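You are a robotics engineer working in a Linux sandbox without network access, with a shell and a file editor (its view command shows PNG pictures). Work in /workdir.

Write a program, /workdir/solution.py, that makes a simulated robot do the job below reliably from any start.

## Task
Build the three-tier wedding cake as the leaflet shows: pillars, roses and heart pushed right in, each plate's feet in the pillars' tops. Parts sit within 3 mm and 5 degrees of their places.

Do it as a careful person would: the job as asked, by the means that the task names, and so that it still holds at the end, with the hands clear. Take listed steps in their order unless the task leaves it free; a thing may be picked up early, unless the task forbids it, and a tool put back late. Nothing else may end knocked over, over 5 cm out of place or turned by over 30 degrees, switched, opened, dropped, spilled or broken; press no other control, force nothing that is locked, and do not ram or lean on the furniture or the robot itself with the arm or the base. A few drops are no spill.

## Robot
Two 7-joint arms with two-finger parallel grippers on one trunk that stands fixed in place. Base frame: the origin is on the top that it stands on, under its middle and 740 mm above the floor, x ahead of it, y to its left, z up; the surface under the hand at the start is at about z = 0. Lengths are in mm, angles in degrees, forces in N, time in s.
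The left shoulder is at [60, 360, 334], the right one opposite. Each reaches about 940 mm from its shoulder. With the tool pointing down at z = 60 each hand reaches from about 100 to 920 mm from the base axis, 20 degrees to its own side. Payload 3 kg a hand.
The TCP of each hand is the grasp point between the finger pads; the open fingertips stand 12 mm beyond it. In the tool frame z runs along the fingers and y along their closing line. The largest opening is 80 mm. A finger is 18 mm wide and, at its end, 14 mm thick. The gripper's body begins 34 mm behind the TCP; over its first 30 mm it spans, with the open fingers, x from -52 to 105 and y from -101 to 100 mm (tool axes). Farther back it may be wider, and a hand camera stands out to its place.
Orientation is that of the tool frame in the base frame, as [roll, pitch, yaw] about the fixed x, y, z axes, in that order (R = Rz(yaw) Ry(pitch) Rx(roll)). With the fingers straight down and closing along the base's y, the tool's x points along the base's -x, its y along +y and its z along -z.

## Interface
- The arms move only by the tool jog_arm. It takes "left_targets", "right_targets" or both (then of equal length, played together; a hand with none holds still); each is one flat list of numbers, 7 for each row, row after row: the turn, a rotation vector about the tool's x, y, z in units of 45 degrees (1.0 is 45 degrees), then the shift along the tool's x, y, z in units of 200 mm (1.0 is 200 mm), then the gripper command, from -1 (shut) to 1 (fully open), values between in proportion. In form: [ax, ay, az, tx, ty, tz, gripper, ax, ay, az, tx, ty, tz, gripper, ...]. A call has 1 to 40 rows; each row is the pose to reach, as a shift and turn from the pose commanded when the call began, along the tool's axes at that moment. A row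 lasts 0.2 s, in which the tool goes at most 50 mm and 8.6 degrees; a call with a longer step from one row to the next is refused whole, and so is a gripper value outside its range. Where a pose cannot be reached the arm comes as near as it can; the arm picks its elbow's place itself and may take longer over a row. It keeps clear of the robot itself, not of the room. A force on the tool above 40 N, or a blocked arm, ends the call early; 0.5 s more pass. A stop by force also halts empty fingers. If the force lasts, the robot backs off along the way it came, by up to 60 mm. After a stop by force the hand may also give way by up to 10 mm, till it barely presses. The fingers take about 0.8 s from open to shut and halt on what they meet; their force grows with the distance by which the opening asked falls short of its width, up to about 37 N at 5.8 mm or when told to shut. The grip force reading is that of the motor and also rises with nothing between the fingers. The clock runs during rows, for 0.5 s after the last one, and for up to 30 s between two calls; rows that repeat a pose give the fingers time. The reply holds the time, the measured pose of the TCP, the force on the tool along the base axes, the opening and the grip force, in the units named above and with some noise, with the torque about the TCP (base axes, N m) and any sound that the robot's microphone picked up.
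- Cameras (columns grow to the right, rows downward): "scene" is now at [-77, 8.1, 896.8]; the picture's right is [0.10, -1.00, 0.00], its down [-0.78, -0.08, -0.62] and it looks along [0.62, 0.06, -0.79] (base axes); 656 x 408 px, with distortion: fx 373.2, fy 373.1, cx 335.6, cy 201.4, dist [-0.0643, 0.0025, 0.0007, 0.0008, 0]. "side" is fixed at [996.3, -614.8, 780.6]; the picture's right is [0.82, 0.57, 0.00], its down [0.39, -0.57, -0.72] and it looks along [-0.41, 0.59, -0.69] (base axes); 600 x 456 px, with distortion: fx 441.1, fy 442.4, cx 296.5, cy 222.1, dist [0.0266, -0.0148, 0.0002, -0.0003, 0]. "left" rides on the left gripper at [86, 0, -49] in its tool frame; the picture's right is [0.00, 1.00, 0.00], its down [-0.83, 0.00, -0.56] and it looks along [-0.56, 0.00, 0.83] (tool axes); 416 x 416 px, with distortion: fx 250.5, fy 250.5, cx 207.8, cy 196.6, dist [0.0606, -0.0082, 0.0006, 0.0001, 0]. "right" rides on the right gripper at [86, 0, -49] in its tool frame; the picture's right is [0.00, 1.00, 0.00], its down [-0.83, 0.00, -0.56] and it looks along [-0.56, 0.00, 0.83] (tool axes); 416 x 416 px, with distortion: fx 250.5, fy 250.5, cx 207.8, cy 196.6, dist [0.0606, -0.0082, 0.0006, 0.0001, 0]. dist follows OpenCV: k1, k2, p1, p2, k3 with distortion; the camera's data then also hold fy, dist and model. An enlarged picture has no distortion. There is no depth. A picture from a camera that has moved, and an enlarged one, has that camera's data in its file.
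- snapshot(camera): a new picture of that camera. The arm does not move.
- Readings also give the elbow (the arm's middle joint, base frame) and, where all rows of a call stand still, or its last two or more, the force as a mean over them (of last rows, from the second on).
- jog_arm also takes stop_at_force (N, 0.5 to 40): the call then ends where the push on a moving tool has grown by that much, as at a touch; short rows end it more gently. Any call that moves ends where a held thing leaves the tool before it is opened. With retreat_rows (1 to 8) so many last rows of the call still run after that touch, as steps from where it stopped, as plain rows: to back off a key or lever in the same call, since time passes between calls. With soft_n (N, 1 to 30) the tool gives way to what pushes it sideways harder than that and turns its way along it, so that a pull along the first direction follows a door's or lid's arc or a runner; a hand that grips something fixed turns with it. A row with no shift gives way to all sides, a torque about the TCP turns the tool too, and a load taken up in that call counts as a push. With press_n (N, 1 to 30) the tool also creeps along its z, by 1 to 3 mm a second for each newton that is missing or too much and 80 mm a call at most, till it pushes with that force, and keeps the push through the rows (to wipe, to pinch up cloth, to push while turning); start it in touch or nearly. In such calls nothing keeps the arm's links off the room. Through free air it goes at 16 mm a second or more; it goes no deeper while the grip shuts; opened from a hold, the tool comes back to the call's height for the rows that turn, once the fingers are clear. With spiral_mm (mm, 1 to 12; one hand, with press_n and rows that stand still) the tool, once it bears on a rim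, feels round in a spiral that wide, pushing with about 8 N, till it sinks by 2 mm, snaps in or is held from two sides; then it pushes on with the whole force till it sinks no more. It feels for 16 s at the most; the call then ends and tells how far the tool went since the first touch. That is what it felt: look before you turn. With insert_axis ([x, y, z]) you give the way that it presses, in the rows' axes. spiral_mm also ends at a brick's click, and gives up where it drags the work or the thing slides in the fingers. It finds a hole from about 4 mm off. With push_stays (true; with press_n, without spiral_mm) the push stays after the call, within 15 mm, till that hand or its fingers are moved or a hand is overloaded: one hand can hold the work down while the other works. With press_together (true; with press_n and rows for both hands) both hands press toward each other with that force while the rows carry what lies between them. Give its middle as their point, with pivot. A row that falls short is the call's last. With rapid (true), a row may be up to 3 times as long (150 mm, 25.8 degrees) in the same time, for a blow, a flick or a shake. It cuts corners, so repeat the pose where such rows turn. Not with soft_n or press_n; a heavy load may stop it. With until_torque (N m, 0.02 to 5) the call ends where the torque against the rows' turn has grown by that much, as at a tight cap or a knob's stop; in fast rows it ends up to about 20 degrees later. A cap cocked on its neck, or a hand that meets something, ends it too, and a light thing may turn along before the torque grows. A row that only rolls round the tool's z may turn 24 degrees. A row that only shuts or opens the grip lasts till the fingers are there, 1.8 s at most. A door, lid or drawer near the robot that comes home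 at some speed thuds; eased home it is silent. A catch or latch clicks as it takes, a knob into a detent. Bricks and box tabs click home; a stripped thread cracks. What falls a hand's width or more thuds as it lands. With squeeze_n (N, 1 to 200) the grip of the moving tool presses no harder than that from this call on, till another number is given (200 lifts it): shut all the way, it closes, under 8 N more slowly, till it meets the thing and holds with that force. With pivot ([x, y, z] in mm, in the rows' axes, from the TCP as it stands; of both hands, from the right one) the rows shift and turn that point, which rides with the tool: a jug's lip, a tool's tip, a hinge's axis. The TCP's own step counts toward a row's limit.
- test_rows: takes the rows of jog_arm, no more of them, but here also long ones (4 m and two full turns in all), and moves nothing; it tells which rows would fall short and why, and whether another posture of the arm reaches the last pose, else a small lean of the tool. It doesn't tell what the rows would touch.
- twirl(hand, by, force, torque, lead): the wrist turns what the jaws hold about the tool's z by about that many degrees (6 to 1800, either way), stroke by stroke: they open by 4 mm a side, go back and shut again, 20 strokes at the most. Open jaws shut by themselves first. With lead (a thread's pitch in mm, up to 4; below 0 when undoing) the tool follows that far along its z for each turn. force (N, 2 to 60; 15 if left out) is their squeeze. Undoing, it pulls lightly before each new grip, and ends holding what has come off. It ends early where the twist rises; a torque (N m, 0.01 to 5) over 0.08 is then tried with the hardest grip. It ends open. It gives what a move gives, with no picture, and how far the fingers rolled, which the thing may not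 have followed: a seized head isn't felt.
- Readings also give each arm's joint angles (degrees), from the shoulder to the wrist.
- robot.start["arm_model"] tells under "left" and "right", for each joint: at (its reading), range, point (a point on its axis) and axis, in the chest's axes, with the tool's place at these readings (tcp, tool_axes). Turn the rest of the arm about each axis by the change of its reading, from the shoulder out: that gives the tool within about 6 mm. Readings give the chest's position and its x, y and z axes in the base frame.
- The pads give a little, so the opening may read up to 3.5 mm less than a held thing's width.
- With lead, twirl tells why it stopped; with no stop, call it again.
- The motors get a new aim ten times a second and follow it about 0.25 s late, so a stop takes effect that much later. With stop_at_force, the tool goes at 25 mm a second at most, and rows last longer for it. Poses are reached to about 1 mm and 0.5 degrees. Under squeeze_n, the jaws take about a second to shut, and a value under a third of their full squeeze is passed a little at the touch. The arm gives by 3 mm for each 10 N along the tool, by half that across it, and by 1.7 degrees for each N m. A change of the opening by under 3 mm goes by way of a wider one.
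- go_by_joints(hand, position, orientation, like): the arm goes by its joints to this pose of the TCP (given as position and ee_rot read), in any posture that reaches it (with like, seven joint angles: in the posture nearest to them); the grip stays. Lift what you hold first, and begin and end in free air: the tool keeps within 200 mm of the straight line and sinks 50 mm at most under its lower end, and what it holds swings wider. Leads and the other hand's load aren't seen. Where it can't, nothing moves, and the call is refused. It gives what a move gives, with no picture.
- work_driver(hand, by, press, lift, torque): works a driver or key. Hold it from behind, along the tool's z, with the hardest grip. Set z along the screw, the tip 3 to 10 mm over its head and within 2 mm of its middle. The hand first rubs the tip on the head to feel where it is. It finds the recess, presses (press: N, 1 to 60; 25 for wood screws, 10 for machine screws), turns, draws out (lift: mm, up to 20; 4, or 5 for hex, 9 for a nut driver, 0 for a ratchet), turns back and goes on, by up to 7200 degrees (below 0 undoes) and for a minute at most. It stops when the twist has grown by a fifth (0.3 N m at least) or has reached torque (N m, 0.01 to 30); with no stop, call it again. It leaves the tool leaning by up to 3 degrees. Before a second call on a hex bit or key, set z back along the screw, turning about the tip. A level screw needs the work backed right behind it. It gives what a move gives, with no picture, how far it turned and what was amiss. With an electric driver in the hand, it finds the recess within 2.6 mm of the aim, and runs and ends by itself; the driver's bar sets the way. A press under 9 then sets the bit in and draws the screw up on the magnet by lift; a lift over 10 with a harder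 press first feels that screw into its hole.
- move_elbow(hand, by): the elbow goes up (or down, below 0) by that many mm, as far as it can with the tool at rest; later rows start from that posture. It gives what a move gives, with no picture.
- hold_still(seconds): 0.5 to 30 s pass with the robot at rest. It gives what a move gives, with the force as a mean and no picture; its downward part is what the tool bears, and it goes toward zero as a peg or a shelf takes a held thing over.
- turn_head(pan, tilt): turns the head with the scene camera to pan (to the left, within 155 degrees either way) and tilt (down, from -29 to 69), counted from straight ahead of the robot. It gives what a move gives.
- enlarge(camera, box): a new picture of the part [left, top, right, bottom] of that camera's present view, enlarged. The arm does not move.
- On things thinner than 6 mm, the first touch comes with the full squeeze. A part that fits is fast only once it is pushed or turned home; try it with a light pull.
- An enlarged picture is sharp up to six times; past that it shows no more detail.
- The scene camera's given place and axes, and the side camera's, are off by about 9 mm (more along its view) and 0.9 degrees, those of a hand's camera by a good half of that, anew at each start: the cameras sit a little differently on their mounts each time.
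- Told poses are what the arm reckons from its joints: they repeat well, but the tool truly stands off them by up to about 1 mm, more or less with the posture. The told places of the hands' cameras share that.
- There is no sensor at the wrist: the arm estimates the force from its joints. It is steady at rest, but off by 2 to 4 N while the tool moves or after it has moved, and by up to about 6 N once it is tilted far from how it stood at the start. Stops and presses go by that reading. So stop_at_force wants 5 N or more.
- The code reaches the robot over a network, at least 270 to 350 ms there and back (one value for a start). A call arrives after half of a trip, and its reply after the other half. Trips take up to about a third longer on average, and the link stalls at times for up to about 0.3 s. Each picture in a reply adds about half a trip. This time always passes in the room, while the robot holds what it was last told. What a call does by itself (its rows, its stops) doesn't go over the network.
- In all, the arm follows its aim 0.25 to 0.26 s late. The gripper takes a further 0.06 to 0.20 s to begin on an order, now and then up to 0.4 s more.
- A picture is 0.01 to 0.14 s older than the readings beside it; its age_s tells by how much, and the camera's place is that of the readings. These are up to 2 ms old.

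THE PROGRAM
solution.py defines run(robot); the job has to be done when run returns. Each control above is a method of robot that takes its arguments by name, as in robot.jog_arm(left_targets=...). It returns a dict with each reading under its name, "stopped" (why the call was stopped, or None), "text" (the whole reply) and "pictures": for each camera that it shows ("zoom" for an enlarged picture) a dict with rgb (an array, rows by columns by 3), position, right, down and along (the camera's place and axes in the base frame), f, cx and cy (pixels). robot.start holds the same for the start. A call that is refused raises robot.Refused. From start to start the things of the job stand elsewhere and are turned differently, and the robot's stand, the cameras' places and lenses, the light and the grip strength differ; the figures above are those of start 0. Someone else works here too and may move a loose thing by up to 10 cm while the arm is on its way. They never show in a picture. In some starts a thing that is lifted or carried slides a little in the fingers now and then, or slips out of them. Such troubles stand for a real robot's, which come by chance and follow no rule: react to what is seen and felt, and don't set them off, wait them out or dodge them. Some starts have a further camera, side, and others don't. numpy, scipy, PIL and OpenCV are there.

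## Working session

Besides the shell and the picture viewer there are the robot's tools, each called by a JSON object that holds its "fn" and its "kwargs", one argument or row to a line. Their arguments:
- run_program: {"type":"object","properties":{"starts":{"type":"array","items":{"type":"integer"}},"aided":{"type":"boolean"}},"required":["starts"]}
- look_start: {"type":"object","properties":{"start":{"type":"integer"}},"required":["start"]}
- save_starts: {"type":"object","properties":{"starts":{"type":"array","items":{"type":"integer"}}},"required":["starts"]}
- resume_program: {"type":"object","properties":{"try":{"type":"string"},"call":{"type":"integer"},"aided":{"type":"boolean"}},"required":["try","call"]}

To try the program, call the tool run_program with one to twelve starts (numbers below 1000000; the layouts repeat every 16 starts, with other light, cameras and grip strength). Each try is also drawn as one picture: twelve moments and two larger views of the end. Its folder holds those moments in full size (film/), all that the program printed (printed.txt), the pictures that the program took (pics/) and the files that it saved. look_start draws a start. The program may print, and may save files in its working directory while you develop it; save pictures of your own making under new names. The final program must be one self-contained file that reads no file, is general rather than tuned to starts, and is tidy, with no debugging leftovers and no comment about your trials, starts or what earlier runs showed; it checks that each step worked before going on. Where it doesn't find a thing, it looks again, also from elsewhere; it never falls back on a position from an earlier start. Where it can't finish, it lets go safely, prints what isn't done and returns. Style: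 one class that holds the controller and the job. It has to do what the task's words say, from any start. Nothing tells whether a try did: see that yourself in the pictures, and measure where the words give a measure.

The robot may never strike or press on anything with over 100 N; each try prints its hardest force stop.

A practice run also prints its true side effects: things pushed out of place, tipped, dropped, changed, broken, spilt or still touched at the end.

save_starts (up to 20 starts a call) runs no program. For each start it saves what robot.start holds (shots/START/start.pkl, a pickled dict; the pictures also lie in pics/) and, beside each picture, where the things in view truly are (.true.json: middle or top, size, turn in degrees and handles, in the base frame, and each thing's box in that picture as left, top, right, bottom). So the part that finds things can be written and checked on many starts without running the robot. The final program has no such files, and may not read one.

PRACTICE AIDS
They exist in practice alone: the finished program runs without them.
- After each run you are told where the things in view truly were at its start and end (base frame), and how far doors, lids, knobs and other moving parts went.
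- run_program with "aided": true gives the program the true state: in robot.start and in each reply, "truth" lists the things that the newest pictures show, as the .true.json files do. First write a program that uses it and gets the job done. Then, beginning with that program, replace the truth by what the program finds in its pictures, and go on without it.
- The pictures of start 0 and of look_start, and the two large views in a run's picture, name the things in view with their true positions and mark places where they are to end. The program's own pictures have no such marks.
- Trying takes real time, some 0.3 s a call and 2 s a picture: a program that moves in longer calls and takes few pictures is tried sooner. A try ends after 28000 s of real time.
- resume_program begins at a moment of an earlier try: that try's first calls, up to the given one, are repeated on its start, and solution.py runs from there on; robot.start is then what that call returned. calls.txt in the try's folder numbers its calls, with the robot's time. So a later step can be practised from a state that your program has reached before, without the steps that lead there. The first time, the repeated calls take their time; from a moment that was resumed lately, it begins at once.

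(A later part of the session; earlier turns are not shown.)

```bash
cd /workdir; ls; ls src tools runs; wc -l src/*
```

```text
pics
runs
shots
solution.py
src
start0
tools
runs:
002_start0
003_start6
004_start6
005_start6
006_start6
007_start6
008_start6
009_start6
010_start6
011_start0
011_start14
011_start8
012_start0
012_start14
012_start20
012_start31
012_start8
013_start14
014_start0
014_start20
014_start24
014_start26

src:
a_head.py
b_kinds.py
c_motion.py
d_look.py
e_fit.py

tools:
base.py
e2.py
fake.py
kin.py
lib.py
mont.py
off.py
  119 src/a_head.py
   74 src/b_kinds.py
  309 src/c_motion.py
  147 src/d_look.py
  166 src/e_fit.py
  815 total
```

```bash
cd /workdir; cat src/a_head.py src/b_kinds.py
```

```text
"""Builds the three-tier wedding cake: roses, tall pillars, middle tier, short pillars, top tier, heart.

Lengths are in mm and angles in degrees. Poses are 4x4 matrices in a world frame whose z = 0 is the table top.
A peg part's frame has its origin at the peg's tip and z along the part; a tier's frame lies in the middle of its
top, with x toward one of its pillars or feet.
"""
from itertools import combinations, product
from types import SimpleNamespace

import cv2
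import numpy as np
from scipy.optimize import least_squares
from scipy.spatial.transform import Rotation


def frame(at=(0, 0, 0), yaw=0, pitch=0, roll=0):
    pose = np.eye(4)
    pose[:3, :3] = Rotation.from_euler("xyz", [roll, pitch, yaw], degrees=True).as_matrix()
    pose[:3, 3] = at
    return pose


def twist(motion):
    """Poses from rows of [shift, rotation vector in degrees]."""
    motion = np.asarray(motion, float)
    poses = np.zeros(motion.shape[:-1] + (4, 4))
    poses[..., :3, :3] = Rotation.from_rotvec(np.radians(motion[..., 3:6])).as_matrix()
    poses[..., :3, 3] = motion[..., :3]
    poses[..., 3, 3] = 1
    return poses


def moved(pose, by):
    pose = pose.copy()
    pose[:3, 3] += by
    return pose


def carry(pose, points):
    """Points given in a frame (or in each of a stack of frames), expressed in the frame's parent."""
    return np.asarray(points, float) @ np.swapaxes(pose[..., :3, :3], -1, -2) + pose[..., None, :3, 3]


def turn_between(a, b):
    """The rotation vector, in degrees about the axes of a, that turns a into b."""
    return np.degrees(Rotation.from_matrix(a[:3, :3].T @ b[:3, :3]).as_rotvec())


def apart(a, b):
    return norm(a[:3, 3] - b[:3, 3]), norm(turn_between(a, b))


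def line(a, b, step=45, turn=8):
    """Evenly spaced poses after a, up to and with b."""
    shift, angle = apart(a, b)
    parts = np.arange(1, max(1, int(np.ceil(max(shift / step, angle / turn)))) + 1)[:, None]
    motion = np.r_[(inv(a) @ b)[:3, 3], turn_between(a, b)]
    return list(a @ twist(motion * parts / len(parts)))


def heading(vector):
    return np.degrees(np.arctan2(vector[1], vector[0]))


def wrap(angle, period=360):
    return (angle + period / 2) % period - period / 2


def ring(radius, count, z=0, start=0):
    angles = np.radians(start + np.arange(count) * 360 / count)
    return np.c_[radius * np.cos(angles), radius * np.sin(angles), np.full(count, z)]


def lattice(*axes):
    return np.stack(np.meshgrid(*axes, indexing="ij"), -1).reshape(-1, len(axes)).astype(float)


def shell(low, high, spacing, margin):
    """Points over the faces of a box, each with the margin that it has to keep from obstacles."""
    points = lattice(*[np.linspace(a, b, int(np.ceil((b - a) / spacing)) + 1) for a, b in zip(low, high)])
    points = points[((points == low) | (points == high)).any(1)]
    return np.c_[points, np.full(len(points), margin)]


def box(pose, half):
    return SimpleNamespace(into=inv(pose), half=np.array(half, float), round=False, pad=0)


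def drum(pose, radius, low, high, pad=0):
    return SimpleNamespace(into=inv(pose @ frame((0, 0, (low + high) / 2))), round=True, pad=pad,
                           half=np.array([radius, (high - low) / 2]))


def distance(solid, points):
    """The signed distance of points from a box or drum."""
    local = np.abs(carry(solid.into, points))
    if solid.round:
        local = np.c_[np.hypot(local[:, 0], local[:, 1]), local[:, 2]]
    out = local - solid.half
    return np.sqrt((np.maximum(out, 0) ** 2).sum(1)) + np.minimum(out.max(1), 0) - solid.pad


norm, inv = np.linalg.norm, np.linalg.inv
HANDS = ("left", "right")
OTHER = {"left": "right", "right": "left"}
SIDE = {"left": 1, "right": -1}
WALL = 690  # the arms stay on this side of the room's wall (y)
UP = np.array([0.0, 0.0, 1.0])
DOWN = np.diag([-1.0, 1.0, -1.0, 1.0])

# The gripper in its tool frame: palm, housing, side box, camera, flange and its handle, and one finger.
PALM = np.concatenate([shell(*part) for part in [
    ((-21, -100, -50), (21, 100, -34), 13, 3), ((-30, -103, -110), (30, 103, -55), 19, 4),
    ((-53, -19, -84), (-29, 19, -44), 13, 3), ((72, -16, -84), (108, 16, -48), 12, 4),
    ((-42, -42, -185), (42, 42, -110), 21, 6), ((-30, -98, -160), (30, 98, -110), 25, 6)]])
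FINGER = np.concatenate([shell((-9, 0, -6), (9, 13.5, 12.3), 6.5, 1), shell((-10, 10, -34), (10, 25, -20), 8, 1.5)])
# Spheres round the forearm: distance back from the wrist, offset to the inner side, radius.
FOREARM = np.array([(0, -10, 50), (0, 40, 48), (0, 88, 48), (50, 100, 42), (100, 100, 42), (150, 75, 45),
                    (200, 35, 55), (250, 0, 62), (310, 0, 62), (380, 0, 65)], float)


def turned(*profile, at=(0, 0, 0)):
    """A convex solid of revolution about z from pairs of height and radius, as its corner points."""
    return np.concatenate([ring(radius, 20 if radius < 30 else 48, z) for z, radius in profile]) + at


def slab(pose, half):
    return carry(pose, lattice(*[(-size, size) for size in half]))


def kind(name, colour, pieces, solids, stances, **more):
    """What is known of a sort of thing: convex pieces for its outline, solids for its bulk, the ways it can rest."""
    corners = np.concatenate(pieces)
    chance = np.random.default_rng(0)
    sizes = np.array([np.sort(np.ptp(piece, axis=0))[1:].prod() for piece in pieces])
    chosen = [pieces[i] for i in chance.choice(len(pieces), 60, p=sizes / sizes.sum())]
    core = np.array([chance.dirichlet((0.7, 0.7, 0.7)) @ chance.choice(piece, 3, replace=False) for piece in chosen])
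    extent = np.sort(np.ptp(corners, axis=0))
    return SimpleNamespace(**{"marks": [], **more}, name=name, colour=colour, pieces=pieces, solids=solids, core=core,
                           stances=stances, middle=core.mean(0), width=extent[1], length=extent[2])


def peg_part(name, colour, pieces, peg, lying, symmetry=1, **more):
    """A part with a peg: it stands in its block or on its tip, or lies on the table."""
    bulk = np.array([(0, 0, z, np.hypot(*piece[:, :2].T).max()) for piece in pieces for z in np.unique(piece[:, 2])])
    solids = [drum(np.eye(4), np.hypot(*piece[:, :2].T).max(), piece[:, 2].min(), piece[:, 2].max()) for piece in pieces]
    stances = [frame((0, 0, z), yaw) for z in (BLOCK_HEIGHT - peg, 0) for yaw in range(0, 180, 180 // symmetry)]
    stances += [frame((0, 0, lying[0]), yaw, 0, lying[1]) for yaw in range(0, 360, 12)]
    points = np.concatenate([ring(radius, 6, z) for _, _, z, radius in bulk])
    return kind(name, colour, pieces, solids, stances, peg=peg, bulk=np.c_[points, np.ones(len(points))],
                height=bulk[:, 2].max(), **more)


def pillar(name, colour, peg, height):
    pieces = [turned((0, 3), (6, 5.9), (peg, 5.9)), turned((peg, 13), (peg + 4.5, 13)),
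              turned((peg + 4.5, 10.5), (peg + 8.5, 10.5)), turned((peg + 8.5, 9), (height - 11, 9)),
              turned((height - 12, 9), (height - 8, 12), (height, 12))]
    return peg_part(name, colour, pieces, peg, (13.5, 91), marks=[ring(4.6, 20, height)], hold=height - 17,
                    thickness=17.5, squeeze=14)


def tier(name, radius, height, plate, top, holes, base=4):
    """A cake of this radius and height on a plate; top is the height of its top where it waits."""
    pieces = [turned((-height, radius), (-4, radius), (0, radius - 4)), turned((-height - base, plate), (-height, plate))]
    solids = [drum(np.eye(4), radius + 2, -height, 0), drum(np.eye(4), plate, -height - base, -height)]
    return kind(name, "pale", pieces, solids, [frame((0, 0, top), 180)], radius=radius, plate=plate, top=top,
                holes=holes, height=height + base)


def block(name, half):
    return kind(name, "wood", [slab(frame(), half)], [box(frame(), half)],
                [frame((0, 0, half[2]), yaw) for yaw in range(0, 180, 6)])


BLOCK_HEIGHT, RISER_HEIGHT, FOOT_LENGTH, ROSE_CIRCLE = 44, 36, 7, 79
BOTTOM = tier("bottom tier", 100, 76, 122, 88, holes=48, base=12)
MIDDLE = tier("middle tier", 63, 55, 79, 95, holes=32)
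TOP = tier("top tier", 37.5, 45, 53, 85, holes=0)
TALL = pillar("tall pillar", "pale", 36, 96)
SHORT = pillar("short pillar", "gold", 28, 73)
ROSE = peg_part("rose", "rose", [turned((0, 1.5), (3, 3), (22, 3)), turned((22, 8), (27, 9)),
                                 turned((27, 9), (35, 14.5), (43, 16), (47, 14), (49, 8))],
                22, (3, 72), hold=43, thickness=32, squeeze=10)
LOBE = turned((-2.75, 12.5), (2.75, 12.5))[:, [0, 2, 1]] + (11.5, 0, 62.5)
HALF_HEART = np.r_[LOBE, [(0, -2.75, 36), (0, 2.75, 36)]]
HEART = peg_part("heart", "gold", [turned((0, 1.5), (3, 3), (40, 3)), turned((22, 8), (25, 8), (27, 4)),
                                   HALF_HEART, HALF_HEART * (-1, 1, 1)],
                 22, (10, 95), symmetry=15, hold=63, thickness=5, squeeze=14)
PILLAR_BLOCK = block("pillar block", (95, 55, BLOCK_HEIGHT / 2))
FLOWER_BLOCK = block("flower block", (125, 30, BLOCK_HEIGHT / 2))
BOARD = frame((30, 0, 133), 0, -26.5), (1.5, 210, 148.5)
LEAFLET = kind("leaflet", "pale", [slab(*BOARD)], [box(*BOARD), box(frame((-55, 0, 100)), (45, 160, 100))],
               [frame(yaw=yaw) for yaw in range(-45, 46, 5)])
```

```bash
cd /workdir; cat src/c_motion.py
```

```text
class Setback(Exception):
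    """A step did not go as planned."""


class CakeBuilder:
    def __init__(self, robot):
        self.robot = robot
        self.reading = robot.start
        self.random = np.random.default_rng(0)
        self.things = []
        self.arms = {hand: self.describe_arm(hand) for hand in HANDS}

    # ---------------------------------------------------------------- the arms

    def describe_arm(self, hand):
        start = self.robot.start
        model, camera = start["arm_model"][hand], start["pictures"][hand]
        chest, tool, lens = np.eye(4), np.eye(4), np.eye(4)
        chest[:3] = np.c_[np.transpose(start["chest axes"]), start["chest position"]]
        tool[:3] = np.c_[np.transpose(model["tool_axes"]), model["tcp"]]
        lens[:3] = np.c_[camera["right"], camera["down"], camera["along"], camera["position"]]
        points = carry(chest, model["point"])
        axes = np.array(model["axis"]) @ chest[:3, :3].T
        axes /= norm(axes, axis=1, keepdims=True)
        screws = np.zeros((7, 4, 4))
        screws[:, :3, :3] = np.cross(np.eye(3), axes[:, None])
        screws[:, :3, 3] = np.cross(points, axes)
        told = frame(start[hand + "_position"], *start[hand + "_ee_rot"][::-1])
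        return SimpleNamespace(
            points=points, axes=axes, screws=screws, squares=screws @ screws, tool=chest @ tool,
            zero=np.array(model["at"]), limits=np.array(model["range"]).T + [[5], [-5]],
            camera=camera, mount=inv(told) @ lens, skew=np.eye(4), focus=1.0, icing=np.log([210, 200, 180]), bias=np.zeros(3),
            aim=told, gap=80.0, load=None)

    def call(self, control, **arguments):
        reply = getattr(self.robot, control)(**arguments)
        if "left_position" in reply:
            self.reading = reply
            if reply["stopped"]: self.note(control, reply["stopped"][:150])
        return reply

    def tool(self, hand):
        at = self.reading[hand + "_position"] + self.arms[hand].bias
        return frame(at, *self.reading[hand + "_ee_rot"][::-1])

    def joints(self, hand):
        return np.array(self.reading[hand + "_joint angles"], float)

    def jog(self, paths, step=45, turn=8, rest=1, **options):
        """Moves one or both tools through their lists of poses. Returns whether the moves went all the way."""
        rows = {}
        for hand, path in paths.items():
            poses = [self.arms[hand].aim] + list(path)
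            rows[hand] = [pose for a, b in zip(poses, poses[1:]) for pose in line(a, b, step, turn)]
        count = max(map(len, rows.values())) + rest
        for first in range(0, count, 40):
            for hand, poses in rows.items():
                arm, targets = self.arms[hand], []
                part = [poses[min(i, len(poses) - 1)] for i in range(first, min(first + 40, count))]
                for pose in part:
                    targets += [*turn_between(arm.aim, pose) / 45, *(inv(arm.aim) @ pose)[:3, 3] / 200, arm.gap / 40 - 1]
                options[hand + "_targets"] = [float(value) for value in targets]
                arm.aim = part[-1]
            stopped = self.call("jog_arm", **options)["stopped"]
            short = any(np.greater(apart(self.tool(hand), self.arms[hand].aim), (6, 3)).any() for hand in rows)
            if stopped or short:
                for hand in rows:
                    self.arms[hand].aim = self.tool(hand)
                return False
        return True

    def move(self, hand, *path, **options):
        if not self.jog({hand: path}, **options):
            raise Setback(f"the {hand} hand did not get where it should")

    def settle(self, hand, goal):
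        """Takes out what is left between the measured pose of the tool and the goal."""
        self.move(hand, goal @ inv(self.tool(hand)) @ self.arms[hand].aim, step=12, rest=2)

    def grip(self, hand, gap, force=200):
        """Opens or shuts the fingers and returns the opening that they reach."""
        self.arms[hand].gap = gap
        self.jog({hand: [self.arms[hand].aim]}, rest=0 if gap else 3, squeeze_n=force)
        return self.reading[hand + "_finger_gap"]

    # ---------------------------------------------------------------- kinematics

    def forward(self, hand, joints):
        """The tool's pose and each joint's place and axis at these joint angles."""
        arm = self.arms[hand]
        angles = np.radians(joints - arm.zero)[:, None, None]
        links = np.eye(4) + np.sin(angles) * arm.screws + (1 - np.cos(angles)) * arm.squares
        links[0, :3, 3] += arm.bias
        for i in range(1, 7):
            links[i] = links[i - 1] @ links[i]
        points = carry(links, arm.points[:, None])[:, 0]
        return links[6] @ arm.tool, points, (links[:, :3, :3] @ arm.axes[:, :, None])[:, :, 0]

    def inverse(self, hand, goal, joints, swivel=None):
        """Joint angles for a pose, found from the given ones; with swivel the elbow is drawn to that side."""
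        low, high = self.arms[hand].limits
        for attempt in range(45):
            pose, points, axes = self.forward(hand, joints)
            spin = cv2.Rodrigues(goal[:3, :3] @ pose[:3, :3].T)[0][:, 0]
            error = np.r_[(goal[:3, 3] - pose[:3, 3]) / 300, spin]
            jacobian = np.r_[np.cross(axes, pose[:3, 3] - points).T / 300, axes.T]
            solver = jacobian.T @ inv(jacobian @ jacobian.T + 1e-3 * np.eye(6))
            change = np.degrees(solver @ error)
            if swivel is not None and attempt < 25:
                pull = (np.array([0, 0, swivel, 0, 0, 0, 0]) - joints) * [0.1, 0, 0.5, 0, 0.2, 0, 0]
                pull += np.maximum(low + 20 - joints, 0) - np.maximum(joints - high + 20, 0)
                change += pull - solver @ jacobian @ pull
            if norm(error) < 3e-3 and np.abs(change).max() < 0.7:
                return joints
            joints = np.clip(joints + change / max(1, np.abs(change).max() / 20), low, high)
        return None

    def roll(self, hand, pose):
        """Roughly the angle of the last joint at a pose."""
        bearing = heading(pose[:3, 3] - self.arms[hand].points[1])
        return wrap(SIDE[hand] * (heading(pose[:3, 1]) - 90 - bearing) + 45) - 45

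    def postures(self, hand, goal):
        """The postures that reach a pose, the more natural ones first."""
        shoulder = self.arms[hand].points[1]
        if norm(goal[:3, 3] - 210 * goal[:3, 2] - shoulder) > 815:
            return
        bearing, roll = -SIDE[hand] * heading(goal[:3, 3] - shoulder), self.roll(hand, goal)
        for swivel in (0, 50, -50):
            for wrist in (roll, -45 + (-150 if roll > -45 else 150)):
                seed = np.clip([bearing, 15, 0, 110, 0, 70, wrist], *self.arms[hand].limits)
                joints = self.inverse(hand, goal, seed, swivel)
                if joints is not None:
                    yield joints
                    break
            else:
                return

    def follow(self, hand, poses, joints):
        """The postures in which the arm would pass along a path, or None if it cannot."""
        way = [joints]
        for a, b in zip(poses, poses[1:]):
            for pose in line(a, b, 45, 15):
                way.append(self.inverse(hand, pose, way[-1]))
                if way[-1] is None:
                    return None
        return way

    # ---------------------------------------------------------------- clearance and planning

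    def limbs(self, hand, joints):
        """Spheres (x, y, z, radius) that cover the forearm and the wrist."""
        pose, points, axes = self.forward(hand, joints)
        back = axes[4] * np.sign(axes[4] @ (points[3] - points[4]))
        forearm = points[4] + FOREARM[:, :2] @ np.array([back, -SIDE[hand] * axes[5]])
        wrist = carry(pose, [(0, 0, -165), (0, 0, -205), (0, 0, -245)])
        return np.r_[np.c_[forearm, FOREARM[:, 2]], np.c_[wrist, np.full(3, 50)]]

    @staticmethod
    def gripper_solids(pose, gap):
        parts = [((0, 0, -42), (21, 100, 8)), ((0, 0, -105), (30, 103, 55)), ((-41, 0, -64), (12, 19, 20))]
        for side in (1, -1):
            parts += [((0, side * (gap / 2 + 7), 3), (9.5, 7.5, 10)), ((0, side * (gap / 2 + 14), -20), (10, 12, 14))]
        return [box(pose @ frame(at), half) for at, half in parts]

    def arm_solids(self, hand, joints=None, pad=20):
        joints = self.joints(hand) if joints is None else joints
        pose = self.forward(hand, joints)[0]
        solids = [drum(frame(ball[:3]), 0, 0, 0, ball[3]) for ball in self.limbs(hand, joints)]
        solids += self.gripper_solids(pose, self.arms[hand].gap) + [box(pose @ frame((90, 0, -66)), (18, 16, 18))]
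        for solid in solids:
            solid.pad += pad
        return solids

    def obstacles(self, *spared):
        solids = [box(frame((500, 0, -100)), (2000, 2000, 100)), box(frame((500, WALL + 500, 0)), (2000, 500, 2000))]
        for thing in self.things:
            if not any(thing is other for other in spared):
                solids += self.solids(thing)
        return solids

    @staticmethod
    def hand_points(gap, load=None):
        finger = FINGER + [0, gap / 2, 0, 0]
        points = [PALM, finger, finger * [1, -1, 1, 1]]
        if load is not None:
            points.append(np.c_[carry(load.grasp, load.kind.bulk[:, :3]), load.kind.bulk[:, 3]])
        return np.concatenate(points)

    @staticmethod
    def clearance(balls, solids, pose=np.eye(4), enough=40):
        """The least distance between the solids and spheres that are given in the frame of pose."""
        points, radii = carry(pose, balls[:, :3]), balls[:, 3]
        middle = (points.min(0) + points.max(0))[None] / 2
        extent = (norm(points - middle, axis=1) + radii).max()
        for solid in solids:
            if distance(solid, middle)[0] - extent < enough:
                enough = min(enough, (distance(solid, points) - radii).min())
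        return enough

    def plan(self, hand, options, solids, gap=None, load=None, spare=10):
        """Yields the options that the arm can carry out, best first, each with the posture for its first pose.

        An option has a path of poses and a cost; room of less than spare mm round the hand adds to the cost.
        """
        points = self.hand_points(self.arms[hand].gap if gap is None else gap, load)
        waiting = sorted(options, key=lambda option: option.cost)
        for option in waiting:
            option.room = None
        while waiting:
            option = waiting.pop(0)
            if option.room is None:
                option.room = spare
                for pose in option.path[::-1]:
                    if option.room >= 0:
                        option.room = self.clearance(points, solids, pose, option.room)
                if option.room >= 0:
                    option.cost += 100 * (1 - option.room / spare) ** 2
                    waiting = sorted([option] + waiting, key=lambda option: option.cost)
                continue
            for option.joints in self.postures(hand, option.path[0]):
                option.way = self.follow(hand, option.path, option.joints)
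                if option.way and all(self.clearance(self.limbs(hand, q), solids) > 8 for q in option.way):
                    yield option
                    break

    def effort(self, hand, pose):
        """A cost for getting the tool from where it is to a pose, which is higher for an awkward wrist."""
        roll = self.roll(hand, pose)
        return (0.1 * abs(roll - self.joints(hand)[6]) + max(abs(roll + 45) - 125, 0)
                + 0.03 * norm(pose[:3, 3] - self.arms[hand].aim[:3, 3]))

    def route(self, hand, goal, joints, solids):
        """A way up, across and down to a pose: the poses across, and the posture after them."""
        arm = self.arms[hand]
        points = self.hand_points(arm.gap, arm.load)

        def room(q):
            return min(self.clearance(points, solids, self.forward(hand, q)[0], 20),
                       self.clearance(self.limbs(hand, q), solids, enough=20))

        ends = (arm.aim, self.joints(hand)), (goal, joints)
        least = [min(room(q) - 3, 0) for _, q in ends]
        for detour, height in product((False, True), (0, 170, 240, 320, 400, 480)):
            tops, corners = [], []
            for (pose, q), allowed in zip(ends, least):
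                for rise in np.linspace(1, 0, 4) * max(height - pose[2, 3], 0):
                    way = self.follow(hand, [pose, moved(pose, rise * UP)], q)
                    if way and all(room(q) >= allowed for q in way[1:]):
                        break
                tops.append(moved(pose, rise * UP))
                corners.append(way[-1] if way else q)
            if detour:
                corners.insert(1, next(self.postures(hand, self.parking(hand, height))))
            across = [q for a, b in zip(corners, corners[1:])
                      for q in np.linspace(a, b, int(np.abs(b - a).max() / 4) + 3)[1:]]
            need = np.minimum(15, np.minimum(np.arange(len(across)) * 3 + room(corners[0]),
                                             np.arange(len(across))[::-1] * 3 + room(corners[-1])) - 2)
            if all(room(q) >= wanted for q, wanted in zip(across, need)):
                poses = [tops[0]]
                path = [self.forward(hand, q)[0] for q in across[:-1]] + [tops[1]]
                for pose, later in zip(path, path[1:]):
                    if np.greater(apart(poses[-1], later), (45, 8)).any():
                        poses.append(pose)
                return poses + [tops[1]], corners[-1]
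        return None

    def travel(self, hand, goal, joints):
        """Takes the tool round all known things to a pose; the other arm makes way if it has to."""
        arm, other = self.arms[hand], OTHER[hand]
        route = self.route(hand, goal, joints, self.obstacles() + self.arm_solids(other))
        if route is None and not self.is_parked(other) and norm(goal - self.parking(hand)) > 1:
            self.park(other)
            route = self.route(hand, goal, joints, self.obstacles() + self.arm_solids(other))
        if route is None:
            raise Setback(f"there is no free way for the {hand} hand")
        poses, posture = route
        arrived = self.jog({hand: poses if norm(poses[0] - arm.aim) > 0.01 else poses[1:]})
        if not arrived and self.reading["stopped"]:
            raise Setback(f"the {hand} hand met something on its way")
        if not arrived or norm(self.limbs(hand, self.joints(hand)) - self.limbs(hand, posture), axis=1).max() > 60:
            angles = Rotation.from_matrix(poses[-1][:3, :3]).as_euler("xyz", degrees=True)
            reply = self.call("go_by_joints", hand=hand, position=(poses[-1][:3, 3] - arm.bias).tolist(),
                              orientation=angles.tolist(), like=posture.tolist())
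            arm.aim = self.tool(hand) if reply["stopped"] else poses[-1]
        if norm(goal - arm.aim) > 0.01:
            self.move(hand, goal)

    @staticmethod
    def parking(hand, height=420):
        return frame((480, 400 * SIDE[hand], max(height, 420))) @ DOWN

    def is_parked(self, hand):
        return apart(self.arms[hand].aim, self.parking(hand))[0] < 5

    def park(self, hand):
        if not self.is_parked(hand):
            self.travel(hand, self.parking(hand), next(self.postures(hand, self.parking(hand))))

    def go(self, hand, option):
        """Goes to the start of a planned path, after parking the other arm if that stands in the path."""
        solids = self.arm_solids(OTHER[hand], pad=30)
        points = self.hand_points(self.arms[hand].gap)
        if any(min(self.clearance(points, solids, self.forward(hand, q)[0]),
                   self.clearance(self.limbs(hand, q), solids)) < 0 for q in option.way):
            self.park(OTHER[hand])
        self.travel(hand, option.path[0], option.joints)
```

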